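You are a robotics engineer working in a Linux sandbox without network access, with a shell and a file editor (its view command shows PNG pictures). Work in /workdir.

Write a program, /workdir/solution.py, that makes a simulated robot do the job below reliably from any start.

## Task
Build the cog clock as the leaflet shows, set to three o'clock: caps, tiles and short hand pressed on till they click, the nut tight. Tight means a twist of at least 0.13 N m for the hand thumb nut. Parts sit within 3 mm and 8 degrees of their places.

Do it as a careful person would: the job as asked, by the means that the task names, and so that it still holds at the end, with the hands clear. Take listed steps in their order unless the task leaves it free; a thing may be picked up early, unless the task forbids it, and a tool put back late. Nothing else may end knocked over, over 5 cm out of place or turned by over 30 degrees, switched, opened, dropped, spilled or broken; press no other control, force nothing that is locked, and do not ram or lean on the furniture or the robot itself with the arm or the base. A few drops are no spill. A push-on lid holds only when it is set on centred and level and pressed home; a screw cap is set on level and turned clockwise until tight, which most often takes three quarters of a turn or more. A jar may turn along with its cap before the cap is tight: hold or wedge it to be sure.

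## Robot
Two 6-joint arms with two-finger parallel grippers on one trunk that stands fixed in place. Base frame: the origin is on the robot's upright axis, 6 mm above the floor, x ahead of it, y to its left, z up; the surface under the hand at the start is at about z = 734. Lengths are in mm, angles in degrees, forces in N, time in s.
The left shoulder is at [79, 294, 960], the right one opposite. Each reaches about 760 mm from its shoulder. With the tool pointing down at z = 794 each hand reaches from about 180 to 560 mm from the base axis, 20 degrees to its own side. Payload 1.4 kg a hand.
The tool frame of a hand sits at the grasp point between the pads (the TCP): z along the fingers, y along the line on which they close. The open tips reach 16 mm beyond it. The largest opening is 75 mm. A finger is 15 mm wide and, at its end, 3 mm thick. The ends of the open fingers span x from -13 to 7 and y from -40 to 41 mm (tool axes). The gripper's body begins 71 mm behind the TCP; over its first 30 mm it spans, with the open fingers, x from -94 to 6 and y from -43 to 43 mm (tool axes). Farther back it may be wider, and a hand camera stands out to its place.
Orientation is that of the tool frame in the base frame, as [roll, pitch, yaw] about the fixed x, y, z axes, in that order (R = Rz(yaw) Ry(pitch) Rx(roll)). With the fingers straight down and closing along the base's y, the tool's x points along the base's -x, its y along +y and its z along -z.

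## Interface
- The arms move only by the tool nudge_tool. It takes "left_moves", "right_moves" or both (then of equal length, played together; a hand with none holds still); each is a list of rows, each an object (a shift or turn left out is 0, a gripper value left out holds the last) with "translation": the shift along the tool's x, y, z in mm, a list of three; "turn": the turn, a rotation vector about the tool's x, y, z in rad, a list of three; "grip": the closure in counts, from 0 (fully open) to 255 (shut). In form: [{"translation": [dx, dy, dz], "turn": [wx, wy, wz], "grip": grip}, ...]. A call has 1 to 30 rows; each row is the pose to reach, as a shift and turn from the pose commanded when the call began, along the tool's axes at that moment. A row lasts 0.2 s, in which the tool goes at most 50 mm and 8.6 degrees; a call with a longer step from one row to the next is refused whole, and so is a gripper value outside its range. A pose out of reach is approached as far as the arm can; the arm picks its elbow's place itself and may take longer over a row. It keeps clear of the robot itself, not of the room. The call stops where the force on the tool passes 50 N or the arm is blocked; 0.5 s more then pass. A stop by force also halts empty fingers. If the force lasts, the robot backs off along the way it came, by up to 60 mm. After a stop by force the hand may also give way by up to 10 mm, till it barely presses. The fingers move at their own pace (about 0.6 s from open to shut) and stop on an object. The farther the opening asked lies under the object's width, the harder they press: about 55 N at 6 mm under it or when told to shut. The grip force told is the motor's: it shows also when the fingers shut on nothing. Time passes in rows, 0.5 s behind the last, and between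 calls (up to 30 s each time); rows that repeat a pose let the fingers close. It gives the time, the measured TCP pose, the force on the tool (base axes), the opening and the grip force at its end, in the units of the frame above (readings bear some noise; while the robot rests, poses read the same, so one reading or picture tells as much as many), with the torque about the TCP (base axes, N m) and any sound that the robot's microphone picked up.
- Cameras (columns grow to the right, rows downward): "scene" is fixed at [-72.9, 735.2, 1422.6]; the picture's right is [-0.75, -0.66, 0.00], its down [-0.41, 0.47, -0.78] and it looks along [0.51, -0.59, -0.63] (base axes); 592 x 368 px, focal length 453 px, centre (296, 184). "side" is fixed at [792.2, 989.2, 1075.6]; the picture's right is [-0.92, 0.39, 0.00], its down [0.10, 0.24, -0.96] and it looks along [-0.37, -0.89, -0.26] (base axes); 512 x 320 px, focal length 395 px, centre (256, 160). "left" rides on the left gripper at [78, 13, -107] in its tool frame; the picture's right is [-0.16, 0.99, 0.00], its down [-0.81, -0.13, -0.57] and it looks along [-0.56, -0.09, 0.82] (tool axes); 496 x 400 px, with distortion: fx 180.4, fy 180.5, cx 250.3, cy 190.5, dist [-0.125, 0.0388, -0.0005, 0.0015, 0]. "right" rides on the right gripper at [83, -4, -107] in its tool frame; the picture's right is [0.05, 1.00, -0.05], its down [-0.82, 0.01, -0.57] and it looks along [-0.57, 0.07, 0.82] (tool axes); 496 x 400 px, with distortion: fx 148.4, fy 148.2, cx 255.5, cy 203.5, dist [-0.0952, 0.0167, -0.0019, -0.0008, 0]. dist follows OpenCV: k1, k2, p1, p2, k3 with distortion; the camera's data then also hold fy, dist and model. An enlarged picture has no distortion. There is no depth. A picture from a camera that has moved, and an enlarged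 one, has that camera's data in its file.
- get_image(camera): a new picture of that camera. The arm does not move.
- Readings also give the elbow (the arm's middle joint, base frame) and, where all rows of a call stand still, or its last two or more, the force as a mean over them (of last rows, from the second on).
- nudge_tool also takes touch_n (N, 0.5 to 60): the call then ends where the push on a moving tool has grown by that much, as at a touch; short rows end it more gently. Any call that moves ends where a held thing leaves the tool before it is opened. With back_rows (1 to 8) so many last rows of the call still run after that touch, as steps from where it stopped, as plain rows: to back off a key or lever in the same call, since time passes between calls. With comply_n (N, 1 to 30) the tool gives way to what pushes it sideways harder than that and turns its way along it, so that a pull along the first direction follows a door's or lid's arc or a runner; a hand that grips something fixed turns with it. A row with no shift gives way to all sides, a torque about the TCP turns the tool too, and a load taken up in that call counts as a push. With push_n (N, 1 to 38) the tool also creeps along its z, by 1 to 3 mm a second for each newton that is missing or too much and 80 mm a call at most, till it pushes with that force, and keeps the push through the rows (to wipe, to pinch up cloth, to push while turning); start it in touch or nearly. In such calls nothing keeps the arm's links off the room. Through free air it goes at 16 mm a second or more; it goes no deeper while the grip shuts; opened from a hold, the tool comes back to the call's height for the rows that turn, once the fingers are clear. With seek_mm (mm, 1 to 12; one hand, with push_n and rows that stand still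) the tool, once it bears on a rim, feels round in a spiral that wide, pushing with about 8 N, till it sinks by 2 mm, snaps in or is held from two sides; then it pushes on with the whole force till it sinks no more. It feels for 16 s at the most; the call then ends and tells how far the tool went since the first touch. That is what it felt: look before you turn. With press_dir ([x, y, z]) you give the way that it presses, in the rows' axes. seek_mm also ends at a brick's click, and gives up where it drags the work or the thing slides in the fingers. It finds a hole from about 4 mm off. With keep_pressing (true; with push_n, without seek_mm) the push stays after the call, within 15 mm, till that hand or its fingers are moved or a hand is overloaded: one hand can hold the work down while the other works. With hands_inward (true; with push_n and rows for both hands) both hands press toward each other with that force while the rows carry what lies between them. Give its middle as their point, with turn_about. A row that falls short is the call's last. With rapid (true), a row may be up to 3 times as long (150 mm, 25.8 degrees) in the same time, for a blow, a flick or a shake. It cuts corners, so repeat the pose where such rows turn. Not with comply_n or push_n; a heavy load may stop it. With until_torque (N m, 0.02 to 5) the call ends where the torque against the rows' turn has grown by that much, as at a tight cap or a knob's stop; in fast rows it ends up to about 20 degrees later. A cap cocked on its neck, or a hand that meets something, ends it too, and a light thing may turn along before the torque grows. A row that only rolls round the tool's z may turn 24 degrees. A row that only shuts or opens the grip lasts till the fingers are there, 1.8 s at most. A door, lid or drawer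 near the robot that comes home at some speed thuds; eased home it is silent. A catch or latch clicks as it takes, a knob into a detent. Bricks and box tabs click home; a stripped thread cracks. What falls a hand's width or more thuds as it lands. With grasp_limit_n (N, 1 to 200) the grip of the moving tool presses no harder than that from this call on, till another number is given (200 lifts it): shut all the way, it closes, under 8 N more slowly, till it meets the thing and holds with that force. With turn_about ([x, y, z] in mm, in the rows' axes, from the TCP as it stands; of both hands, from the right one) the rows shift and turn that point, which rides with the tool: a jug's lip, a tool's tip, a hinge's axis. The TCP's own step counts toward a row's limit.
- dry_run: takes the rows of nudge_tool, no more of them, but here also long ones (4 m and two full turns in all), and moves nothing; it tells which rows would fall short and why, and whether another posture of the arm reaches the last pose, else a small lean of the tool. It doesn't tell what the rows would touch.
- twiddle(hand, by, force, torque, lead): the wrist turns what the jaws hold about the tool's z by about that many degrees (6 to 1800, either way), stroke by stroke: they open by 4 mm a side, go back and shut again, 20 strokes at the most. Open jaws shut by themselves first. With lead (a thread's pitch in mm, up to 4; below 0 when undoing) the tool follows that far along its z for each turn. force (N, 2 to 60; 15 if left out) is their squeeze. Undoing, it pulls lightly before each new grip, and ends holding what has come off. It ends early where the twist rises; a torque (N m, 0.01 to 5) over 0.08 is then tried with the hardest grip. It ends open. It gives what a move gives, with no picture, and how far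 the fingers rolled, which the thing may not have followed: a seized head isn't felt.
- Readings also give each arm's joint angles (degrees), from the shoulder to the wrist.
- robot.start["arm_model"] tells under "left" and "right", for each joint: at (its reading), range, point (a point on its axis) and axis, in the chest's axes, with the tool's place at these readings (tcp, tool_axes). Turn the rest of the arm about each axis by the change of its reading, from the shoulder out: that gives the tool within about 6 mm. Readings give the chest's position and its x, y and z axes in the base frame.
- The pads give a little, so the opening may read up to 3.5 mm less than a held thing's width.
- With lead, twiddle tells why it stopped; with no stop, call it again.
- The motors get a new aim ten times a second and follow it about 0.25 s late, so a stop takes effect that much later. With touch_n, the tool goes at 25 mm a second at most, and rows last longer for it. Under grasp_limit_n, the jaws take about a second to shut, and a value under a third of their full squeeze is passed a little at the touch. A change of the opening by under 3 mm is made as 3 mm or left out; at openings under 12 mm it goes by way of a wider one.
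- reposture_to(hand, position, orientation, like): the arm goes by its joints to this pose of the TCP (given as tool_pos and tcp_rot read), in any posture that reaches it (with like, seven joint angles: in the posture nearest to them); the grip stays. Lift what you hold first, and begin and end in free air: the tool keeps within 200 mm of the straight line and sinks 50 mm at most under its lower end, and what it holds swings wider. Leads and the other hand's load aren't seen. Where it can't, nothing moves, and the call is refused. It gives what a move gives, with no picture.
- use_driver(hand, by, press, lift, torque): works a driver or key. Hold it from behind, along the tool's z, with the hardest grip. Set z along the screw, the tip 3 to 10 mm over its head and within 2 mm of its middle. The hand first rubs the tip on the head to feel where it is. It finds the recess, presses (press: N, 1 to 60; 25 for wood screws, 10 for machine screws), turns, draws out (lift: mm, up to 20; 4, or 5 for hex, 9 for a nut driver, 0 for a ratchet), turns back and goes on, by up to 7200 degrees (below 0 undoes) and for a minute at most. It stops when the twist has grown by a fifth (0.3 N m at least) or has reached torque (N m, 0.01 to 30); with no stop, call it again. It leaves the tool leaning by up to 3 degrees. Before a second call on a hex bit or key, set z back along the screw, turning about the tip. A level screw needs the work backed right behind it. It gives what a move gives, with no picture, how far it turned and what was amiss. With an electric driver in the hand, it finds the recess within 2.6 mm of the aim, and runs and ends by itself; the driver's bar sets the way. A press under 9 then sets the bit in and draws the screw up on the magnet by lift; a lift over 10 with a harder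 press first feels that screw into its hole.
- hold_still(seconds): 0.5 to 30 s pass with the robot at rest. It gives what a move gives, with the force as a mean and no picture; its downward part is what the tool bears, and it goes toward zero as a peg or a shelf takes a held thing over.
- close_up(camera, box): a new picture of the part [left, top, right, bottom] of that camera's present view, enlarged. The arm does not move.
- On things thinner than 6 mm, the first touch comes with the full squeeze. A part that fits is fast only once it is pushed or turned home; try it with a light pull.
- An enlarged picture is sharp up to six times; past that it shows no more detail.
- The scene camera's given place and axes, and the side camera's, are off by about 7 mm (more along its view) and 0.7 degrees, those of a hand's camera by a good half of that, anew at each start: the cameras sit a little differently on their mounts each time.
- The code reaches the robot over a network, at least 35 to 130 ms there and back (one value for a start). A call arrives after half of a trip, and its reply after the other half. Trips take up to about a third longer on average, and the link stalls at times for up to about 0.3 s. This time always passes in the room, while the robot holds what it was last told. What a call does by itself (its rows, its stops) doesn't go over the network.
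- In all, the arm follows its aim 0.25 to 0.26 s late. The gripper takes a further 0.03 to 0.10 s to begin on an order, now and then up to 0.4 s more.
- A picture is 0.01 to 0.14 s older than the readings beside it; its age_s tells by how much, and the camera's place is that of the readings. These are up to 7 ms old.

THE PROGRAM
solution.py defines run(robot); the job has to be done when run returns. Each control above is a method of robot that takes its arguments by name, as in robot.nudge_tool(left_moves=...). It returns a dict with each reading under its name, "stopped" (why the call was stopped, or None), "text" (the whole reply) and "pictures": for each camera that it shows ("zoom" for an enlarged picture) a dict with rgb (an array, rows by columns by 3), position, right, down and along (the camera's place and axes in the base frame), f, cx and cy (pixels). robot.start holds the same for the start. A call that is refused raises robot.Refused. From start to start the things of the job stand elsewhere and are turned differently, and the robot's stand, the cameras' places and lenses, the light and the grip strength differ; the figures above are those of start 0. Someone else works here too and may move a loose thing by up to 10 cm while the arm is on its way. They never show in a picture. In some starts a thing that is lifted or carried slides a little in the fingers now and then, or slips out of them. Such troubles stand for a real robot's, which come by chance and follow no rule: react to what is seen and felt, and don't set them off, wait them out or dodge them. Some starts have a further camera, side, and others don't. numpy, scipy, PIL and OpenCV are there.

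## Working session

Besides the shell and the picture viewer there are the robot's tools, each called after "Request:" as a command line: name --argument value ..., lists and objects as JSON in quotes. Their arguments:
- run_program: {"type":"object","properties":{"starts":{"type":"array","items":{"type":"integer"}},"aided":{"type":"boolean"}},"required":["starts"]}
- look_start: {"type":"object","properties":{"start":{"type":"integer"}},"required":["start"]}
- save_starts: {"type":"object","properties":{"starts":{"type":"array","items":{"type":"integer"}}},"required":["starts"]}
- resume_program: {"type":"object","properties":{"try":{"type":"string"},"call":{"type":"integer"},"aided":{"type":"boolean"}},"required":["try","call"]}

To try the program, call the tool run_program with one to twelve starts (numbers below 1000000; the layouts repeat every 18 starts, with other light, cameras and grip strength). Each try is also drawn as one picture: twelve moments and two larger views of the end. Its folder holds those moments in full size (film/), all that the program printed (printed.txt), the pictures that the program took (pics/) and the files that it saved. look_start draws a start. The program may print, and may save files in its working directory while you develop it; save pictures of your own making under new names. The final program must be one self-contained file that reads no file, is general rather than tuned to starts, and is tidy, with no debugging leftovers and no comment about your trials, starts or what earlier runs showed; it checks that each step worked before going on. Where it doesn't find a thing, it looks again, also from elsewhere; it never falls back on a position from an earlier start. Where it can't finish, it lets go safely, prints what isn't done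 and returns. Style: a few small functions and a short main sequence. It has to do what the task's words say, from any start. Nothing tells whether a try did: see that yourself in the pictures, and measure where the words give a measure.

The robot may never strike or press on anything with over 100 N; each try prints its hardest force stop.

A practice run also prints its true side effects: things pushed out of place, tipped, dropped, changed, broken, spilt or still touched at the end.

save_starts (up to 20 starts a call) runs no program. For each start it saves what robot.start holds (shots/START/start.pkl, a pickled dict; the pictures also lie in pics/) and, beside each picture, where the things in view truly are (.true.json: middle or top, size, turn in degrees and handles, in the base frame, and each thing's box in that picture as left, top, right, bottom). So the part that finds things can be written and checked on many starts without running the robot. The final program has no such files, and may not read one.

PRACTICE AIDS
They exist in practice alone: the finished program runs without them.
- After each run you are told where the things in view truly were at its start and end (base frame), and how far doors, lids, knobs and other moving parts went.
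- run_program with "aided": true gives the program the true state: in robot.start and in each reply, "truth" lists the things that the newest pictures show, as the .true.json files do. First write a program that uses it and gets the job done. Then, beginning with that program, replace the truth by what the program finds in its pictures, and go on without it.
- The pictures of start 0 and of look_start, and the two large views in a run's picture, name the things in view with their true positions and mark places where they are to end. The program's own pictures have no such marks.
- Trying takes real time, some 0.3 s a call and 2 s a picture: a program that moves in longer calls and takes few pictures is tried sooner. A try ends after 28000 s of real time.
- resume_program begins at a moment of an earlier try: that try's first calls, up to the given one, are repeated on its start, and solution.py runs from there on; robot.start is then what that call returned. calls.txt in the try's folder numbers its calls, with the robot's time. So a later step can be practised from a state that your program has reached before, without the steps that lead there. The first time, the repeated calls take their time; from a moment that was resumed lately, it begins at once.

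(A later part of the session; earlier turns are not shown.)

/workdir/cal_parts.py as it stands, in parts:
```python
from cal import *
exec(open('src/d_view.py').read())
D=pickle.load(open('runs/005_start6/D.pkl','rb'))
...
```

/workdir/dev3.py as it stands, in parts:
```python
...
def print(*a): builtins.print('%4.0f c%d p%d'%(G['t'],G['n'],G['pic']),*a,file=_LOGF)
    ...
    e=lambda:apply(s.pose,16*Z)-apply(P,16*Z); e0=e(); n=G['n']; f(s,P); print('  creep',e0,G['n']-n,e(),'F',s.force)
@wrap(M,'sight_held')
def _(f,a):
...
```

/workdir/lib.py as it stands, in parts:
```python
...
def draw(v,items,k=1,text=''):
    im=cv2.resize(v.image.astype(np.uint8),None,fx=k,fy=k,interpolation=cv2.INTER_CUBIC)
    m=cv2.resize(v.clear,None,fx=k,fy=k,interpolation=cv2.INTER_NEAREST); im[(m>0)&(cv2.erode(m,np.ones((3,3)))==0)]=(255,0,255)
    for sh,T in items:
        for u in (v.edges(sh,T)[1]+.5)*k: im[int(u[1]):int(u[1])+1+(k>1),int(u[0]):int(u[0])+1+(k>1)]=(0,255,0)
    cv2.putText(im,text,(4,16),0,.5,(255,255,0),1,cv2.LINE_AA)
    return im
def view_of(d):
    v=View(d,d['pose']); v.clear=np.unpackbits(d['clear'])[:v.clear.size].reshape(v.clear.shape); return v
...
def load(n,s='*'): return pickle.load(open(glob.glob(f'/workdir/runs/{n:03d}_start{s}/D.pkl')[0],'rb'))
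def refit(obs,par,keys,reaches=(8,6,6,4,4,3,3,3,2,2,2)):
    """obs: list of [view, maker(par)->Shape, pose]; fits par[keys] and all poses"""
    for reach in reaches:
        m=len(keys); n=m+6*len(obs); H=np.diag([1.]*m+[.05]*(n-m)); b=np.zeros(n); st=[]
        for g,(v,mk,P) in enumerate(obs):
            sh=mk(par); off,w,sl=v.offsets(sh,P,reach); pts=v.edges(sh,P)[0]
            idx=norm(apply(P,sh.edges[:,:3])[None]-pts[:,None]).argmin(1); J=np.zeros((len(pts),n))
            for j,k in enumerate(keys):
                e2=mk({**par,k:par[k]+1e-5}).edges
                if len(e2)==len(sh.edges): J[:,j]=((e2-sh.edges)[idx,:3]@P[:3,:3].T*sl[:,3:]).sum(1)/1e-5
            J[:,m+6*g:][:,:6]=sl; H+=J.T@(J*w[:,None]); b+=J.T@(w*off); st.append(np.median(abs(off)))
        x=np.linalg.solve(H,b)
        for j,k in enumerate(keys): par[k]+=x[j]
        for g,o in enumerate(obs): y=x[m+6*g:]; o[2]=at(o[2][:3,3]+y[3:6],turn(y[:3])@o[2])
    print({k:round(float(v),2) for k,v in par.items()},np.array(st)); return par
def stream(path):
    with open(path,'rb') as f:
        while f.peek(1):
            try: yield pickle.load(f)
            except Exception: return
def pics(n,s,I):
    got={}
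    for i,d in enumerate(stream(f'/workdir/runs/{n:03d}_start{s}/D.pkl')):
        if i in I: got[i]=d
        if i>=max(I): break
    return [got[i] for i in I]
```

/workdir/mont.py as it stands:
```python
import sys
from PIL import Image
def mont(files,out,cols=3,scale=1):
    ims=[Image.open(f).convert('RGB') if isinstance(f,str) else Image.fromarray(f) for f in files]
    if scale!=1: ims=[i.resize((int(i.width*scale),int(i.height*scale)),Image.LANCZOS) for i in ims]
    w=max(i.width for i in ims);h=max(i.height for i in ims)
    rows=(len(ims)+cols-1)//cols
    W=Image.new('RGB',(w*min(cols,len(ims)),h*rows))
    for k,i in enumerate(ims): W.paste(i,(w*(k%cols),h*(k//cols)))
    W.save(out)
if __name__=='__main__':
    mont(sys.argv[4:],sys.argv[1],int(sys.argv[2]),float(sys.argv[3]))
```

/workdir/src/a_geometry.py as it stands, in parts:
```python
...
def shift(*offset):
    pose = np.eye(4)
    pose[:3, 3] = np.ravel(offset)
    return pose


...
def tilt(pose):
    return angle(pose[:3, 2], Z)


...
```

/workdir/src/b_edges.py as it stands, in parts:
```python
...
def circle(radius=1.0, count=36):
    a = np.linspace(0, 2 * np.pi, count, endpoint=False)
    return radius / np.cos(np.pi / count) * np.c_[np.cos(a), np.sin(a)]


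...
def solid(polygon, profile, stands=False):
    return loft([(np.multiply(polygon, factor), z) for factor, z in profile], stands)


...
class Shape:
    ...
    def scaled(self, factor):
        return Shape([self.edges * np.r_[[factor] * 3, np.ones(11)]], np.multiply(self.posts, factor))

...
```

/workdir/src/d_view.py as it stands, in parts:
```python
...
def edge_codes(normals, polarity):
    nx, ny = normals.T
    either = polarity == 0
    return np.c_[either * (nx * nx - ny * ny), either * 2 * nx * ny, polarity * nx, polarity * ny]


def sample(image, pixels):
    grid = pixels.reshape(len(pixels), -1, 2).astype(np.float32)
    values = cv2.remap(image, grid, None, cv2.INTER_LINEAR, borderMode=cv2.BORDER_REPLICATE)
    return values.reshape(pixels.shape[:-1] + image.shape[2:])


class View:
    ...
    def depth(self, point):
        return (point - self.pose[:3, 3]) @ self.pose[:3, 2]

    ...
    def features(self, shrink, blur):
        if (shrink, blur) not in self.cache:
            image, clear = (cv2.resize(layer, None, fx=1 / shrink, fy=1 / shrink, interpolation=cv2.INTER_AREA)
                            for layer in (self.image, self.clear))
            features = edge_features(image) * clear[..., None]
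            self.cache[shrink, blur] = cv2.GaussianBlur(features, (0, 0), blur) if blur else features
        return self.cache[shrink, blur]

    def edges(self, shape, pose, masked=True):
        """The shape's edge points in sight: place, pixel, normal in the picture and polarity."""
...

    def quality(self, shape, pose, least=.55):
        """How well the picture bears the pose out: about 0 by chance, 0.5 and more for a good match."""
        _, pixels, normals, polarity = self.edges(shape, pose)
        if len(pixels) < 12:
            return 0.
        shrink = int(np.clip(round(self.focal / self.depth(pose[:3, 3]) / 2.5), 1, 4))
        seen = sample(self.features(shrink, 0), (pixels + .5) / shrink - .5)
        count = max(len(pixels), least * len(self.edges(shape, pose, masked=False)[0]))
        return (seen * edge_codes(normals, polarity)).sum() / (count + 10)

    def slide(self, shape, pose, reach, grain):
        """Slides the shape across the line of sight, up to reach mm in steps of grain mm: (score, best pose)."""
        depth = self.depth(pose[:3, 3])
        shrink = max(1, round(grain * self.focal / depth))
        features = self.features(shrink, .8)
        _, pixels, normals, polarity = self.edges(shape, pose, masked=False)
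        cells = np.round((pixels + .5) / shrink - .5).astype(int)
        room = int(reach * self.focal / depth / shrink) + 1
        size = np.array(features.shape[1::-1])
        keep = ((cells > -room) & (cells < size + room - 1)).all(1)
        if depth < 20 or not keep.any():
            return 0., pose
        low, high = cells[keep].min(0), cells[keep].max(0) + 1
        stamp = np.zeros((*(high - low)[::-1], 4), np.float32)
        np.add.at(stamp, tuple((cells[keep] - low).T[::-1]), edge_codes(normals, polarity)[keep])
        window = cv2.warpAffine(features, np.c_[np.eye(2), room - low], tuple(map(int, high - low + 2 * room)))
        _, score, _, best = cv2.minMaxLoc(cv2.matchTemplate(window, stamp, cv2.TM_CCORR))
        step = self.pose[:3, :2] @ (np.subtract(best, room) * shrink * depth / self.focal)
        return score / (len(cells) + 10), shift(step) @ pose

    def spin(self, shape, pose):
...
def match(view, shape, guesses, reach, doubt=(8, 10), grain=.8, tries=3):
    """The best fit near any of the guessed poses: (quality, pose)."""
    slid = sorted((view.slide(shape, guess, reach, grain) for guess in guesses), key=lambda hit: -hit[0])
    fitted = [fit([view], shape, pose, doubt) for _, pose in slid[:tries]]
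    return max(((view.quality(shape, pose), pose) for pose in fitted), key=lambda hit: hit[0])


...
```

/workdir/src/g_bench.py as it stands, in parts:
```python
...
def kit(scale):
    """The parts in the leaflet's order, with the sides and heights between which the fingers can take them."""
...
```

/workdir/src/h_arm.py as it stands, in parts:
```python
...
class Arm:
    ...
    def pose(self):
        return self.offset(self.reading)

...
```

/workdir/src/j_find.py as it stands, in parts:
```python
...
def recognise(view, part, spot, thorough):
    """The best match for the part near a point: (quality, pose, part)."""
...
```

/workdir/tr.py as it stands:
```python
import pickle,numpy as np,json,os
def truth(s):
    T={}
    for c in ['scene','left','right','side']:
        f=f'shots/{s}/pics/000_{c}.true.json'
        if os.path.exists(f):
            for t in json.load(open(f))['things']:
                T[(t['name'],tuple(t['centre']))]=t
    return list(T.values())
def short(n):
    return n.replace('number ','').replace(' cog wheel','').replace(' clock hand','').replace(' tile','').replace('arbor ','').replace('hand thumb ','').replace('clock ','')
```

```bash
cd /workdir; cut -c1-170 runs/018_start5/log.txt | grep -v "  no " | head -120; tail -qn2 runs/018_start{1,8,9}/log.txt
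```

```text
  79 c47 p23 calibrated [407.5  -8.8 789.6  -0.    0.  -93.9] 0.925 [-1.7 -0.1  0.2  2.4 -1.2 -2.1] [ 0.1 -0.1 -0.3  0.1 -1.9  2. ]
  85 c50 p25   id cap at 12 [ 305. -320.] z-13.2 tilt 1 ( cap at 12 0.62 nut 0.34 )
  85 c52 p27   id nut [ 252. -285.] z-3.0 tilt 0 ( nut 0.47 cap at 8 0.37 )
  85 c55 p30   id cap at 8 [ 349. -334.] z-13.0 tilt 1 ( cap at 8 0.60 nut 0.40 )
  85 c56 p31   id tile IX [ 334. -274.] z-3.0 tilt 1 ( tile IX 0.66 tile VI 0.41 )
  85 c57 p32   id tile III [ 304. -245.] z-2.7 tilt 0 ( tile III 0.65 tile VI 0.49 )
  85 c59 p34   id tile VI [ 261. -206.] z-5.5 tilt 7 ( tile VI 0.63 tile III 0.46 )
  97 c65 p39   id long hand [ 523. -271.] z-16.3 tilt 9 ( long hand 0.65 short hand 0.37 )
 107 c73 p45   id cap at 4 [ 255. -155.] z-9.3 tilt 0 ( cap at 4 0.65 nut 0.35 )
 107 c74 p46   id short hand [ 333. -156.] z-5.1 tilt 1 ( short hand 0.66 cap at 8 0.43 )
 141 c89 p55   id copper cog [433. 225.] z-11.5 tilt 0 ( copper cog 0.46 blue cog 0.44 )
 141 c90 p56   id teal cog [608. 243.] z-13.5 tilt 0 ( teal cog 0.58 nut 0.46 )
 146 c94 p59   id copper cog [247. 165.] z-12.5 tilt 14 ( copper cog 0.60 nut 0.46 )
 146 c95 p60   id gold cog [259. 237.] z-12.9 tilt 17 ( gold cog 0.56 nut 0.38 )
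 146 c98 p63   id blue cog [431. 222.] z-1.8 tilt 0 ( blue cog 0.58 nut 0.46 )
 146 c99 p64   id red cog [309. 304.] z-1.2 tilt 0 ( red cog 0.56 nut 0.45 )
 155 c106 p70   id silver cog [444. 339.] z-3.9 tilt 1 ( silver cog 0.49 blue cog 0.28 )
 163 c111 p74 surveyed [-359. -154.  359.  142.] missing ['tile XII']
 163 c111 p74 PART teal cog
 163 c111 p74  plan left lean 20/20 j4 51 direct cost 0.6
 167 c113 p75   id teal cog [608. 242.] z-13.9 tilt 0 ( teal cog 0.54 nut 0.43 )
 173 c117 p75   creep [-0.   0.7  2.2] 3 [ 0.6  0.7 -0.4] F [ 4.8 -0.7  3.6]
 175 c120 p76   held 0.48 open 14.7 [ 0.8  0.  -0.5 -0.2  0.2 -0.3]
 175 c120 p76   seatcost 0.4 j4 100
 180 c123 p78   seat 0.49 0.45 [ 2.6 -2.4 18.8 -0.3 -0.1  1.2] F [-0.3 -0.6  2.1]
 184 c125 p79   held 0.50 open 14.7 [ 0.1  0.  -0.  -0.6 -0.2 -1.9]
 184 c126 p80   seat 0.50 0.44 [ 0.5  0.3  3.5 -0.   0.2  2.2] F [-1.9  3.4  1. ]
 188 c129 p82   seat 0.48 0.44 [ 0.9  0.3 -0.4 -0.2 -0.1  0.5] F [0.5 0.2 1.4]
 191 c133 p84   confirm 0.50 [-0.1 -0.6 -0.1] tilt 0 
 191 c133 p84 PART silver cog
 191 c133 p84  plan left lean 15/14 j4 108 direct cost 0.2
 197 c135 p85   id silver cog [445. 340.] z-3.3 tilt 1 ( silver cog 0.48 silver cog 0.48 )
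 203 c139 p85   creep [-2.4 -0.9  1.5] 3 [ 0.5 -0.1 -0.7] F [ 4.6  0.8 -1. ]
 205 c142 p86   held 0.43 open 14.3 [ 0.3  0.   0.1 -0.9  0.  -3.7]
 205 c142 p86   seatcost 0.2 j4 59
 210 c145 p88   seat 0.49 0.48 [-1.4 -2.2 19.6 -0.1  0.4  0.5] F [-1.   1.8  2.1]
 214 c148 p90   seat 0.44 0.44 [-0.9 -0.   2.   0.5  0.3  0.4] F [0.1 0.1 0.3]
 218 c152 p92   confirm 0.48 [-0.4 -0.5  0.2] tilt 0 
 218 c152 p92 PART copper cog
 218 c152 p92  plan left lean 5/13 j4 142 direct cost 2.0
 223 c154 p93   id copper cog [246. 163.] z-13.5 tilt 14 ( copper cog 0.49 nut 0.40 )
 229 c158 p93   creep [-0.9  1.1 -0.1] 3 [-0.4  0.6 -0.2] F [-3.2  2.   2.3]
 231 c161 p94   held 0.36 0.36 open 14.3 [ 0.7 -0.   0.3  0.1 -0.8  0.2]
 231 c161 p94   seatcost 1.0 j4 53
 237 c164 p96   seat 0.57 0.52 [-1.3 -0.1 20.7 -0.6 -0.8 -0.5] F [ 0.9 -1.1  1.7]
 241 c167 p98   seat 0.55 0.51 [ 0.3 -0.4  3.1 -0.6  0.5  0.7] F [ 0.6 -0.3  0.9]
 245 c170 p100   seat 0.54 0.52 [-0.1 -0.2  0.3 -0.1 -0.1  0.5] F [-8.2  4.7 -1.1]
 248 c174 p102   confirm 0.56 [-0.4  0.5 -0.7] tilt 0 
 248 c174 p102 PART blue cog
 248 c174 p102  plan left lean 10/10 j4 104 direct cost 0.1
 252 c176 p103   id blue cog [431. 223.] z-2.6 tilt 0 ( blue cog 0.56 nut 0.50 )
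 255 c178 p103   creep [-1.2 -0.7  1.5] 1 [-0.8 -0.6  0.3] F [-0.7  1.   1.5]
 258 c181 p104   held 0.53 open 15.4 [ 1.   0.1  1.  -0.4  0.2 -0.1]
 258 c181 p104   seatcost 0.1 j4 66
 262 c184 p106   seat 0.48 0.47 [-2.  -0.9 26.8 -0.  -0.1 -0.6] F [-0.8 -0.1  1.7]
 266 c187 p108   seat 0.52 0.48 [-0.1  0.3 10.7  0.4 -0.1 -0.3] F [-2.5  2.5  0.9]
 270 c190 p110   seat 0.48 0.47 [ 0.1  0.3  6.   0.2  0.2 -0.2] F [-6.4  6.5  0.2]
 274 c193 p112   seat 0.46 0.46 [-0.6  0.5  1.   0.2  0.  -0. ] F [-5.3  6.3  1.3]
 277 c197 p114   confirm 0.54 [-0.6 -0.2 -0.3] tilt 0 
 277 c197 p114 PART red cog
 277 c197 p114  plan left lean 10/10 j4 139 direct cost 0.1
 283 c199 p115   id red cog [307. 306.] z-3.7 tilt 1 ( red cog 0.52 nut 0.43 )
 286 c201 p115   creep [-1.  -0.7 -0.2] 1 [-0.5 -0.2 -0.7] F [-2.1  0.2  2. ]
 288 c204 p116   held 0.48 open 15.0 [ 0.5  0.   0.4 -0.1  0.1  0.6]
 288 c204 p116   seatcost 0.1 j4 86
 293 c207 p118   seat 0.46 0.46 [ 1.6  4.7 26.2  0.3  0.7  0.2] F [-0.9  0.   1.5]
 297 c210 p120   seat 0.48 0.45 [-0.3 -0.8 10.3 -0.2  0.2 -0.2] F [ 1.5 -1.1  1.5]
 301 c212 p121   held 0.41 0.41 open 14.7 [-0.2  0.   0.1  0.5  0.1  3.1]
 301 c213 p122   seat 0.41 0.45 [-0.4 -1.1  6.  -0.2  0.1 -3.4] F [-5.   3.7  0.8]
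 305 c216 p124   seat 0.40 0.43 [-0.3 -0.5 -0.2  0.1 -0.1 -0.4] F [-4.2  3.4  1.4]
 308 c220 p126   confirm 0.44 [-0.5 -0.3 -0.1] tilt 0 
 308 c220 p126 PART gold cog
 308 c220 p126  plan left lean 0/17 j4 160 direct cost 2.1
 313 c222 p127   id gold cog [258. 237.] z-14.1 tilt 17 ( gold cog 0.47 nut 0.36 )
 319 c226 p127   creep [-1.9  0.8 -0.5] 3 [ 0.3 -0.2 -0.2] F [-2.2  2.1  1.9]
 321 c229 p128   held 0.46 open 15.0 [-0.5 -0.  -0.2 -0.4  0.1  0.7]
 321 c229 p128   seatcost 1.0 j4 53
 327 c232 p130   seat 0.52 0.50 [-1.7  0.3 27.   1.1  0.2 -0.6] F [-0.8  0.5  2.1]
 331 c234 p131   held 0.52 open 14.7 [-0.1 -0.1 -0.2  0.4 -1.3  2.7]
 331 c235 p132   seat 0.52 0.49 [-0.2 -0.1  7.5  1.5  0.1 -3. ] F [ 5.8 -4.2 -0.5]
 335 c238 p134   seat 0.48 0.49 [-0.3  0.1 -0.4 -0.  -0.  -0.4] F [ 7.  -5.7  0.3]
 338 c242 p136   confirm 0.52 [-0.2 -0.2 -0.6] tilt 0 
 338 c242 p136 PART cap at 4
 338 c242 p136  plan left lean 10/10 j4 59 direct cost 6.5
 344 c244 p137   id cap at 4 [ 256. -164.] z+0.3 tilt 1 ( cap at 4 0.48 cap at 4 0.48 )
 344 c244 p137  plan right lean 10/10 j4 142 direct cost 0.2
 356 c247 p138   id cap at 4 [ 256. -150.] z-7.0 tilt 1 ( cap at 4 0.55 nut 0.39 )
 356 c247 p138  plan left lean 10/9 j4 59 direct cost 3.5
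 367 c250 p139   id cap at 4 [ 258. -163.] z-0.9 tilt 1 ( cap at 4 0.48 cap at 4 0.48 )
 367 c250 p139  plan right lean 10/11 j4 141 direct cost 0.2
 378 c253 p140   id cap at 4 [ 256. -151.] z-7.1 tilt 1 ( cap at 4 0.55 nut 0.38 )
 378 c253 p140 Trying again: the cap at 4 is hard to make out.
 378 c253 p140  plan left lean 10/9 j4 59 direct cost 3.6
 389 c256 p141   id cap at 4 [ 259. -162.] z-3.0 tilt 178 ( cap at 4 0.49 cap at 4 0.47 )
 389 c256 p141  plan right lean 130/48 j4 165 STAGED cost 6.1
 401 c259 p142   id cap at 4 [ 255. -155.] z-3.9 tilt 1 ( cap at 4 0.41 cap at 4 0.41 )
 401 c259 p142  plan right lean 10/9 j4 139 direct cost 0.6
 405 c261 p143   id cap at 4 [ 256. -151.] z-6.9 tilt 1 ( cap at 4 0.54 nut 0.46 )
 409 c264 p143   creep [-1.3 -0.1  1. ] 2 [-0.6 -0.7  0.5] F [-3.4 -1.9 17.1]
 412 c267 p144   held 0.39 0.39 open 13.6 [ 0.   0.2  0.3  1.2  2.2 -0.3]
 412 c267 p144   seatcost 0.1 j4 93
 415 c270 p146   seat 0.35 0.45 [-3.3 -1.  14.6 -0.8  1.3  0.5] F [-0.3  1.   2.1]
 419 c272 p147   held 0.38 0.24 open 13.6 [  5.   -0.6   3.6   0.7 -16.3   0. ]
 419 c273 p148   seat 0.24 0.44 [-1.5 -4.  -2.1 13.6 -9.2 -0.2] F [-0.1  0.6  4.1]
 423 c275 p149   held 0.22 0.46 open 13.6 [-5.1  0.6 -3.6 -0.2 16.   0.1]
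 423 c276 p150   panel 0.48 [-4.5  3.5  3.1]
 423 c276 p150   seat 0.46 0.48 [ -2.1  -0.2   3.2 -13.5   8.4  -3.1] F [6.7 5.1 5.4]
 430 c281 p150                        ~^^^^^^^^
  File "solution.py", line 1366, in build_in
    mount(arm, seat)
    ~~~~~^^^^^^^^^^^
  File "solution.py", line 1347, in mount
    press(arm, home)
    ~~~~~^^^^^^^^^^^
  File "solution.py", line 1481, in g
    def g(*a,**k): return after(f,*a,**k)
                          ~~~~~^^^^^^^^^^
  File "solution.py", line 1541, in _
    def _(f,a,h): n=G['n']; f(a,h); print('  press',G['n']-n-1,'clicked' if a.clicked else 'NO CLICK')
                            ~^^^^^

 471 c324 p181 END real 601 s, in calls 514, cpu 80 panel moved [ 0.1  0.5 -0.1]

 448 c322 p190 END real 601 s, in calls 506, cpu 89 panel moved [-0.6  0.7  0.2]

 430 c340 p194 END real 603 s, in calls 512, cpu 85 panel moved [ 0. -1.  0.]
```

```bash
cd /workdir && cat > an14.py <<'E'
from lib import *
import sys
run,st,k=map(int,sys.argv[1:4]); I=[int(a) for a in sys.argv[4:]]; ims=[]
for i,d in zip(I,pics(run,st,I)):
    v=view_of(d); p=kit(d['scale'])[k]
    if d['tag']=='sight_held': q,P=match(v,p.shape,[d['tool']@d['hold']],6,(3,2))
    else: q,P,_=max([recognise(v,p,d['centre'],t) for t in (0,1)],key=lambda h:h[0])
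    v.image=255*(v.image/255)**.7; im=draw(v,[(p.shape,P)],2,''); im=cv2.resize(im,None,fx=.35,fy=.35,interpolation=cv2.INTER_AREA)
    for u in v.edges(p.shape,P)[1]*.7: im[int(u[1]+.35),int(u[0]+.35)]=(0,255,0)
    cv2.putText(im,'%d %.2f tilt %.0f'%(i,q,tilt(P)),(4,16),0,.5,(255,255,0),1,cv2.LINE_AA); ims.append(im)
mont(ims,'v/a.png',4,1)
E
python an14.py 18 5 6 137 141 142 147; for s in 1 8 9; do echo == $s; grep -E "surveyed|!|Trying|search|set down|panel |STAGED" runs/018_start$s/log.txt | cut -c1-150; done; sed -n '/PART cap/,$p' runs/018_start9/log.txt | head -14 | cut -c1-130; grep -h creep runs/018_start{1,8,9}/log.txt | cut -c14-100
```

```text
== 1
 158 c117 p80 surveyed [-377. -161.  379.  148.] missing ['cap at 4']
 158 c117 p80  plan left lean 45/45 j4 53 STAGED cost 4.7
 165 c119 p81  plan left lean 60/45 j4 42 STAGED cost 20.5
 169 c121 p82  plan left lean 45/46 j4 53 STAGED cost 4.7
 173 c123 p83  search teal cog [702.  430.6 741.9]
 177 c126 p85  plan left lean 45/46 j4 53 STAGED cost 4.7
 181 c128 p86 Trying again: the teal cog is hard to make out.
 181 c128 p86 Trying again: the teal cog is out of reach.
 181 c128 p86  search teal cog [704.3 433.  741. ]
 206 c144 p90  set down teal cog [530.6 391.8 756.7]
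 369 c278 p156  search cap at 4 None
 377 c282 p158  plan right lean 105/8 j4 110 STAGED cost 1.7
 383 c284 p159  search cap at 4 [ 410.  -218.7  747.2]
 388 c287 p161  plan right lean 105/15 j4 110 STAGED cost 1.0
 394 c289 p162  plan right lean 125/4 j4 104 STAGED cost 14.7
 397 c291 p163  search cap at 4 [ 407.6 -212.3  739.1]
 402 c294 p165  plan right lean 105/15 j4 108 STAGED cost 2.0
 408 c296 p166 Trying again: the cap at 4 is hard to make out.
 408 c296 p166  search cap at 4 [ 413.8 -218.2  751.9]
 413 c299 p168  plan right lean 105/15 j4 108 STAGED cost 1.5
 419 c301 p169  plan right lean 125/2 j4 106 STAGED cost 8.7
 422 c303 p170  search cap at 4 [ 408.7 -210.7  741.5]
 427 c306 p172  plan right lean 105/15 j4 107 STAGED cost 2.0
 433 c308 p173  plan right lean 135/14 j4 124 STAGED cost 18.6
 442 c311 p174 Trying again: the cap at 4 is hard to make out.
 442 c311 p174  search cap at 4 [ 406.2 -213.2  740.1]
 447 c314 p176  plan right lean 105/14 j4 109 STAGED cost 0.9
 453 c316 p177  plan right lean 125/2 j4 107 STAGED cost 7.8
 456 c318 p178  search cap at 4 [ 407.  -211.   741.8]
 461 c321 p180  plan right lean 105/15 j4 107 STAGED cost 2.0
 468 c323 p181  plan right lean 125/2 j4 107 STAGED cost 13.8
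 471 c324 p181 END real 601 s, in calls 514, cpu 80 panel moved [ 0.1  0.5 -0.1]
== 8
 142 c121 p86 surveyed [-376. -156.  379.  144.] missing ['cap at 4', 'tile VI', 'long hand']
 310 c257 p152  search cap at 4 None
 319 c261 p154  plan right lean 105/22 j4 113 STAGED cost 48.2
 325 c263 p155  search cap at 4 [ 415.  -313.5  728.5]
 330 c267 p158  plan right lean 105/17 j4 116 STAGED cost 5.3
 338 c269 p159  search cap at 4 [ 405.2 -313.5  742.6]
 343 c272 p161  plan right lean 105/16 j4 117 STAGED cost 17.7
 348 c274 p162  search cap at 4 [ 402.4 -313.5  736.2]
 353 c277 p164  plan right lean 105/17 j4 116 STAGED cost 9.2
 359 c279 p165 Trying again: the cap at 4 is hard to make out.
 359 c279 p165  plan right lean 105/15 j4 87 STAGED cost 32.8
 364 c281 p166  search cap at 4 [ 388.9 -302.1  731.9]
 368 c284 p168  plan right lean 105/7 j4 98 STAGED cost 32.9
 373 c286 p169  search cap at 4 [ 390.2 -299.6  730.8]
 377 c289 p171  plan right lean 105/18 j4 116 STAGED cost 6.4
 382 c291 p172  search cap at 4 [ 407.5 -310.5  742. ]
 387 c294 p174  plan right lean 105/16 j4 115 STAGED cost 20.1
 393 c296 p175 Trying again: the cap at 4 is hard to make out.
 393 c296 p175  search cap at 4 [ 407.2 -313.2  735.4]
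 398 c299 p177  plan right lean 105/16 j4 116 STAGED cost 12.8
 404 c301 p178  plan right lean 40/46 j4 159 STAGED cost 34.5
 409 c303 p179  search cap at 4 [ 388.5 -303.3  731.8]
 413 c306 p181  plan right lean 105/17 j4 116 STAGED cost 13.3
 419 c308 p182  search cap at 4 [ 406.2 -311.7  738.1]
 423 c311 p184  plan right lean 105/16 j4 113 STAGED cost 39.6
 428 c313 p185 Trying again: the cap at 4 is hard to make out.
 428 c313 p185  search cap at 4 [ 415.8 -312.6  729.7]
 433 c316 p187  plan right lean 105/17 j4 111 STAGED cost 16.0
 438 c318 p188  search cap at 4 [ 421.3 -311.5  737. ]
 443 c321 p190  plan right lean 105/15 j4 114 STAGED cost 35.0
 448 c322 p190 END real 601 s, in calls 506, cpu 89 panel moved [-0.6  0.7  0.2]
== 9
 142 c120 p85 surveyed [-373. -160.  372.  150.] missing ['teal cog', 'tile VI']
 142 c120 p85  search teal cog None
 251 c200 p135  plan left lean 20/19 j4 147 STAGED cost 1.9
 272 c213 p137  set down copper cog [326.1 293.6 759.8]
 366 c293 p173    ! nudge_tool stopped in row 7 (left hand): the held thing left the tool; the commanded pose is now the measured one
 366 c293 p173 Trying again: stopped in row 7 (left hand): the held thing left the tool; the commanded pose is now the measured one.
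 366 c293 p173 Trying again: the gold cog is not in the fingers.
 366 c293 p173  search gold cog [410.6 309.4 801.6]
 425 c339 p194 Trying again: the cap at 4 does not sit right in the fingers.
    def _(f,arms,a): p=a.part; f(arms,a); print(' set down',p.name,p.last_seen)
 430 c340 p194 END real 603 s, in calls 512, cpu 85 panel moved [ 0. -1.  0.]
 398 c322 p187 PART cap at 4
 398 c322 p187  plan left lean 10/9 j4 114 direct cost 6.7
 404 c324 p188   id cap at 4 [292.  47.] z-4.3 tilt 1 ( cap at 4 0.47 cap at 4 0.47 )
 408 c328 p188   creep [-0.8  2.2  0.7] 3 [-0.7  1.8  0.3] F [-4.   4.6  9.5]
 410 c331 p189   held 0.11 0.24 open 14.0 [  2.    0.3   2.2  -1.5 -23.7  -0.2]
 410 c331 p189   seatcost 1.7 j4 56
 417 c333 p190   held 0.24 0.43 open 14.0 [-4.4 -0.7 -1.3  1.8 23.1  0.1]
 417 c334 p191   seat 0.43 0.45 [ -3.6  -3.3  16.5  16.4 -15.3  -1.1] F [-3.   0.4  1.7]
 421 c336 p192   held 0.30 0.38 open 14.0 [ 5.7 -1.3  5.4  1.5 10.4 -0.5]
 421 c337 p193   seat 0.38 0.42 [ 4.6  3.5 -2.7  8.3 -7.2  0. ] F [ 4.5 -1.8  8.2]
 425 c339 p194   held 0.22 0.21 open 14.0 [0. 0. 0. 0. 0. 0.]
 425 c339 p194 Trying again: the cap at 4 does not sit right in the fingers.
 430 c340 p194 ~^^^^^^^^
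  File "solution.py", line 1361, in build_in
   creep [-2.1 -0.8  0.8] 3 [2.8 0.7 0.7] F [10.   1.2  0.6]
   creep [-0.5  0.6  2. ] 1 [-0.3  0.2 -0.5] F [-9.2 -1.6  2. ]
1   creep [-1.5  1.   1. ] 2 [-0.3 -0.7 -0.6] F [-3.  -0.1  0.7]
1   creep [-2.5  1.1  2.3] 3 [ 0.9  0.5 -0.3] F [7.1 2.  4.3]
1   creep [-0.4  1.5  2.1] 1 [-0.5 -0.3 -0.1] F [-0.2  0.8  2.3]
3   creep [-1.1 -1.2  1.6] 3 [-0.5 -0.7 -1.3] F [2.9 2.4 1.8]
5   creep [-0.8  0.2  1.3] 1 [-0.3  0.1  0.2] F [-0.2 -0.4  2. ]
   creep [-2.2 -1.5  1.8] 3 [ 2.8 -0.4  0.3] F [ 9.2 -1.5  3.1]
   creep [-1.1 -0.3  2.3] 1 [-0.3  0.1 -0.1] F [-6.4 -2.1  4.1]
7   creep [-1.6  0.4 -0.1] 3 [-0.   0.5 -0.3] F [-1.8  1.3  1.2]
7   creep [-1.2  1.7  1.9] 2 [ 0.4 -0.2 -0.9] F [-7.7 -0.3  0.8]
9   creep [-0.8 -1.4 -0.1] 1 [-0.2 -0.5 -0.3] F [-0.4 -1.   2.2]
1   creep [-0.6  0.9  0.6] 3 [ 0.8  0.2 -0.4] F [ 1.6 -0.7  0.5]
6   creep [-5.2  0.4  0.7] 2 [ 0.4  0.2 -0.7] F [ 9.  -0.8  4.1]
6   creep [-0.5 -0.5  2.7] 1 [-0.6 -0.3 -0.4] F [-4.9 -0.8  4.4]
6   creep [-1.9 -0.8  0.3] 3 [ 0.9 -0.4 -0.1] F [-1.9  0.4  1.6]
8   creep [-1.9  1.9  0.8] 3 [ 0.8 -0.2 -0.2] F [ 4.6  1.  -2.6]
8   creep [-2.1 -0.2  0.7] 1 [ 0.1 -0.1 -0.1] F [-4.7 -0.2  1.3]
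0   creep [-2.6 -0.9  0.3] 3 [ 1.2  0.6 -0.1] F [-2.8 -0.1  0.2]
2   creep [-0.6 -1.  -0. ] 3 [-0.2 -0.1 -0.6] F [3.2 0.  1.2]
6   creep [-0.9 -2.4  0.3] 2 [-0.2  0.4 -0.9] F [-3.6 -1.2  1.2]
8   creep [-0.8  2.2  0.7] 3 [-0.7  1.8  0.3] F [-4.   4.6  9.5]
```

View /workdir/v/a.png

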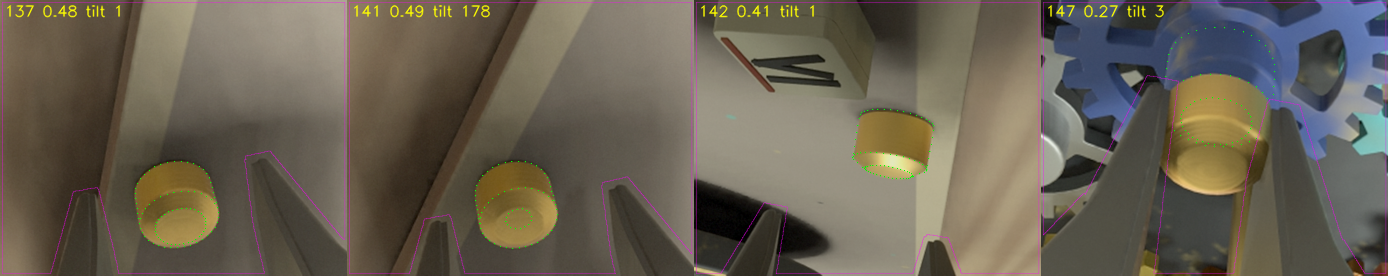

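```bash
cd /workdir && python an14.py 18 1 6 158 159 162 && cp v/a.png v/b.png && python an14.py 18 8 6 154 && cp v/a.png v/c.png && python an14.py 18 9 6 189 190 192 194 && python - <<'E'
from PIL import Image
a,b,c=[Image.open(f'/workdir/v/{k}.png') for k in 'abc']
W=Image.new('RGB',(a.width,2*a.height)); W.paste(b,(0,0)); W.paste(c,(b.width,0)); W.paste(a,(0,a.height)); W.save('/workdir/v/a.png')
E
sed -n '2,/surveyed/p' runs/018_start1/log.txt | head -24 | cut -c10-100; echo;  sed -n '2,/surveyed/p' runs/018_start8/log.txt | head -30 | grep -E "\[ ?6" | cut -c10-100; echo; sed -n '2,/creep/p' runs/018_start9/log.txt | grep -E "\[ ?5[6-9]" | cut -c10-100; sed -n '/PART teal/,/set down/p' runs/018_start1/log.txt | grep -E " id | no " | cut -c10-100
```

```text
p25   id tile XII [ 405. -195.] z-4.4 tilt 5 ( tile XII 0.71 tile IX 0.51 )
p26   no [ 416. -232.  753.] ( red cog 0.14 short hand 0.13 )
p27   no [ 370. -222.  753.] ( tile VI 0.17 tile III 0.16 )
p28   no [ 458. -228.  753.] ( short hand 0.17 tile XII 0.14 )
p29   id tile III [ 369. -111.] z-8.4 tilt 13 ( tile III 0.68 tile VI 0.39 )
p30   id tile IX [ 489. -158.] z-4.1 tilt 1 ( tile IX 0.66 tile XII 0.41 )
p31   no [ 495. -227.  753.] ( long hand 0.16 tile IX 0.16 )
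p32   id cap at 12 [476. -92.] z-8.8 tilt 4 ( cap at 12 0.56 nut 0.36 )
p33   no [ 301. -188.  753.] ( cap at 8 0.19 nut 0.16 )
p34   no [ 298. -161.  753.] ( short hand 0.20 long hand 0.18 )
p35   no [336. -67. 753.] ( long hand 0.21 tile XII 0.18 )
p36   no [ 564. -219.  753.] ( long hand 0.13 tile VI 0.11 )
p38   no [ 660. -206.  753.] ( cap at 8 0.18 tile IX 0.17 )
p39   no [ 699. -116.  753.] ( tile XII 0.23 long hand 0.22 )
p40   no [ 594. -201.  753.] ( cap at 8 0.36 nut 0.32 )
p41   no [556. -99. 753.] ( nut 0.09 tile III 0.04 )
p42   no [ 756. -146.  753.] ( tile IX 0.16 long hand 0.15 )
p43   no [651. -26. 753.] ( long hand 0.17 tile III 0.15 )
p45   no [659.  -7. 753.] ( long hand 0.19 tile IX 0.14 )
p46   id long hand [616.  42.] z-0.7 tilt 1 ( long hand 0.56 short hand 0.34 )
p47   id tile VI [533.  -6.] z-0.7 tilt 1 ( tile VI 0.66 tile III 0.47 )
p48   no [564. -85. 753.] ( nut 0.09 tile VI 0.03 )
p49   no [ 711. -101.  753.] ( long hand 0.20 tile VI 0.18 )
p50   id cap at 8 [480.   4.] z-7.3 tilt 0 ( cap at 8 0.58 nut 0.35 )

p37   id cap at 12 [ 634. -248.] z-8.2 tilt 2 ( cap at 12 0.45 nut 0.34 )
p38   no [ 672. -298.  751.] ( tile XII 0.17 cap at 8 0.16 )
p39   no [ 627. -158.  751.] ( short hand 0.15 tile III 0.14 )
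p42   no [ 688. -147.  751.] ( nut 0.33 long hand 0.32 )
p46   no [ 656. -104.  751.] ( short hand 0.14 long hand 0.13 )
p47   no [ 639. -156.  751.] ( long hand 0.20 tile IX 0.18 )
p48   no [ 697. -142.  751.] ( nut 0.36 long hand 0.33 )

p36   id long hand [ 561. -160.] z-4.1 tilt 1 ( long hand 0.62 short hand 0.37 )
p40   no [578. -82. 759.] ( short hand 0.14 tile VI 0.11 )
p59   no [568. 259. 759.] ( red cog 0.32 teal cog 0.25 )
p60   no [569. 293. 759.] ( nut 0.42 red cog 0.33 )
 p82   no [587. 469. 759.] ( long hand 0.10 tile III 0.08 )
 p84   no [566. 298. 759.] ( nut 0.37 red cog 0.31 )
 p97   no [579. -83. 759.] ( long hand 0.14 short hand 0.14 )
 p111   no [590. 135. 759.] ( short hand 0.10 long hand 0.09 )
 p115   id teal cog [572. 279.] z-10.8 tilt 16 ( teal cog 0.53 red cog 0.33 )
 p116   id teal cog [576. 282.] z-10.3 tilt 16 ( teal cog 0.54 nut 0.35 )
 p81   id teal cog [706. 455.] z-10.1 tilt 15 ( teal cog 0.47 gold cog 0.36 )
 p82   id teal cog [702. 431.] z-11.7 tilt 1 ( teal cog 0.54 gold cog 0.44 )
 p83   no [702. 431. 742.] ( teal cog 0.28 cap at 4 0.26 )
 p85   id teal cog [703. 430.] z-9.7 tilt 1 ( teal cog 0.56 gold cog 0.44 )
 p86   id teal cog [701. 432.] z-26.1 tilt 36 ( teal cog 0.46 gold cog 0.37 )
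 p88   id teal cog [703. 432.] z-10.4 tilt 1 ( teal cog 0.56 gold cog 0.44 )
 p89   id teal cog [701. 432.] z-11.1 tilt 1 ( teal cog 0.47 teal cog 0.47 )
```

View /workdir/v/a.png

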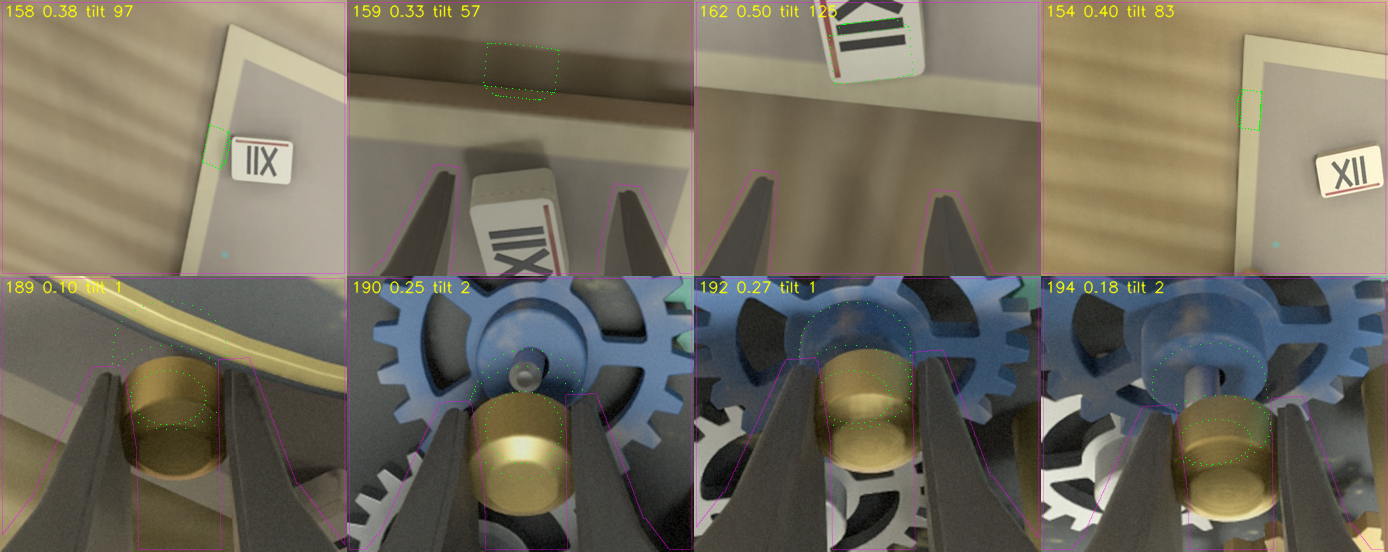

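```bash
cd /workdir && python - <<'E'
s=open('src/d_view.py').read()
a=s.index('    def quality('); b=s.index('    def slide(')
s=s[:a]+'''    def quality(self, shape, pose):
        """How well edges of all directions bear the pose out: about 0 by chance, 0.5 for a good match."""
        _, pixels, normals, polarity = self.edges(shape, pose)
        if len(pixels) < 12:
            return 0.
        shrink = int(np.clip(round(self.focal / self.depth(pose[:3, 3]) / 2.2), 1, 5))
        borne = (sample(self.features(shrink, 0), (pixels + .5) / shrink - .5) * edge_codes(normals, polarity)).sum(1)
        weights = (normals @ circle(1, 12).T) ** 4
        by_direction = borne @ weights / (weights.sum(0) + 3)
        in_sight = len(pixels) / len(self.edges(shape, pose, masked=False)[0])
        return (by_direction.min() + borne.mean()) / 2 * min(in_sight / .55, 1)

'''+s[b:]
s=s.replace("in steps of grain mm: (score, best pose).","in steps of grain mm: [(score, pose), ...].")
s=s.replace("            return 0., pose\n        low, high","            return [(0., pose)]\n        low, high")
s=s.replace('''        _, score, _, best = cv2.minMaxLoc(cv2.matchTemplate(window, stamp, cv2.TM_CCORR))
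        step = self.pose[:3, :2] @ (np.subtract(best, room) * shrink * depth / self.focal)
        return score / (len(cells) + 10), shift(step) @ pose
''','''        scores = cv2.matchTemplate(window, stamp, cv2.TM_CCORR).T / (len(cells) + 10)
        peaks = sorted(np.argwhere(scores == cv2.dilate(scores, np.ones((3, 3)))), key=lambda at: -scores[tuple(at)])
        return [(scores[tuple(peak)], shift(self.pose[:3, :2] @ (peak - room) * shrink * depth / self.focal) @ pose)
                for peak in peaks[:4]]
'''.replace("lambda at: -scores[tuple(at)]","lambda p: -scores[tuple(p)]"))
s=s.replace("slid = sorted((view.slide(shape, guess, reach, grain) for guess in guesses), key=lambda hit: -hit[0])","slid = sorted((hit for guess in guesses for hit in view.slide(shape, guess, reach, grain)), key=lambda hit: -hit[0])")
open('src/d_view.py','w').write(s)
E
cat > an11.py <<'E'
from lib import *
import re
mk=lambda p:Shape([solid(circle(),[(p['r0'],0),(8,p['z1']),(p['r1'],p['z2'])])],[(0,0,7.8,0,8.5)])
par=dict(r0=8,z1=9,r1=5,z2=11); obs=[]; info=[]
for st in (1,5,8,9):
    L=open(f'runs/018_start{st}/log.txt').read(); I=[int(i) for i in re.findall(r'p(\d+) +id cap.*tilt \d ',L)]+({5:[144,146],9:[190]}.get(st,[]))
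    for i,d in zip(I,pics(18,st,I)):
        v=view_of(d); m=(lambda sc:lambda p:mk(p).scaled(sc))(d['scale']); q,P=match(v,m(par),[shift(d['centre']-5*Z)],16,doubt=(.3,10),grain=.5,tries=4)
        obs.append([v,m,P]); info.append((st,i,round(q,2),d['panel'][2,3]-28*d['scale']))
import lib; src=open('lib.py').read(); exec(src[src.index('def refit'):src.index('def stream')].replace("[.05]*(n-m)","[300,300,300,.05,.05,.05]*len(obs)"))
refit(obs,par,list(par))
print([(*i[:2],float(i[2]),round(float(o[2][2,3]-i[3]),1),int(o[0].depth(o[2][:3,3]))) for i,o in zip(info,obs)])
E
python an11.py; python an14.py 18 1 6 40 32 50; cp v/a.png v/b.png;  python an14.py 18 5 6 25 138 143 146; python mont.py v/a.png 1 1 v/b.png v/a.png
```

```text
{'r0': 8.03, 'z1': 8.54, 'r1': 4.98, 'z2': 10.54} [0.22 0.27 0.3  0.24 0.18 0.41 0.35 0.39 0.3  0.38 0.27 0.59 0.9  0.49 0.18 0.35 0.24 0.19 0.47 0.82]
[(1, 32, 0.62, -7.6, 310), (1, 50, 0.58, -2.2, 150), (5, 25, 0.63, -6.4, 275), (5, 30, 0.61, -7.5, 303), (5, 45, 0.68, -4.3, 247), (5, 137, 0.49, 3.6, 157), (5, 138, 0.55, -2.8, 183), (5, 139, 0.5, 2.4, 165), (5, 140, 0.57, -3.2, 177), (5, 142, 0.42, -3.2, 163), (5, 143, 0.52, -3.0, 169), (5, 144, 0.36, 10.7, 151), (5, 146, 0.18, 11.0, 223), (8, 37, 0.47, -4.6, 243), (8, 52, 0.62, -3.1, 254), (9, 32, 0.49, -5.2, 354), (9, 44, 0.65, -3.4, 284), (9, 52, 0.61, -3.7, 277), (9, 188, 0.5, -1.3, 166), (9, 190, 0.24, 68.4, 151)]
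```

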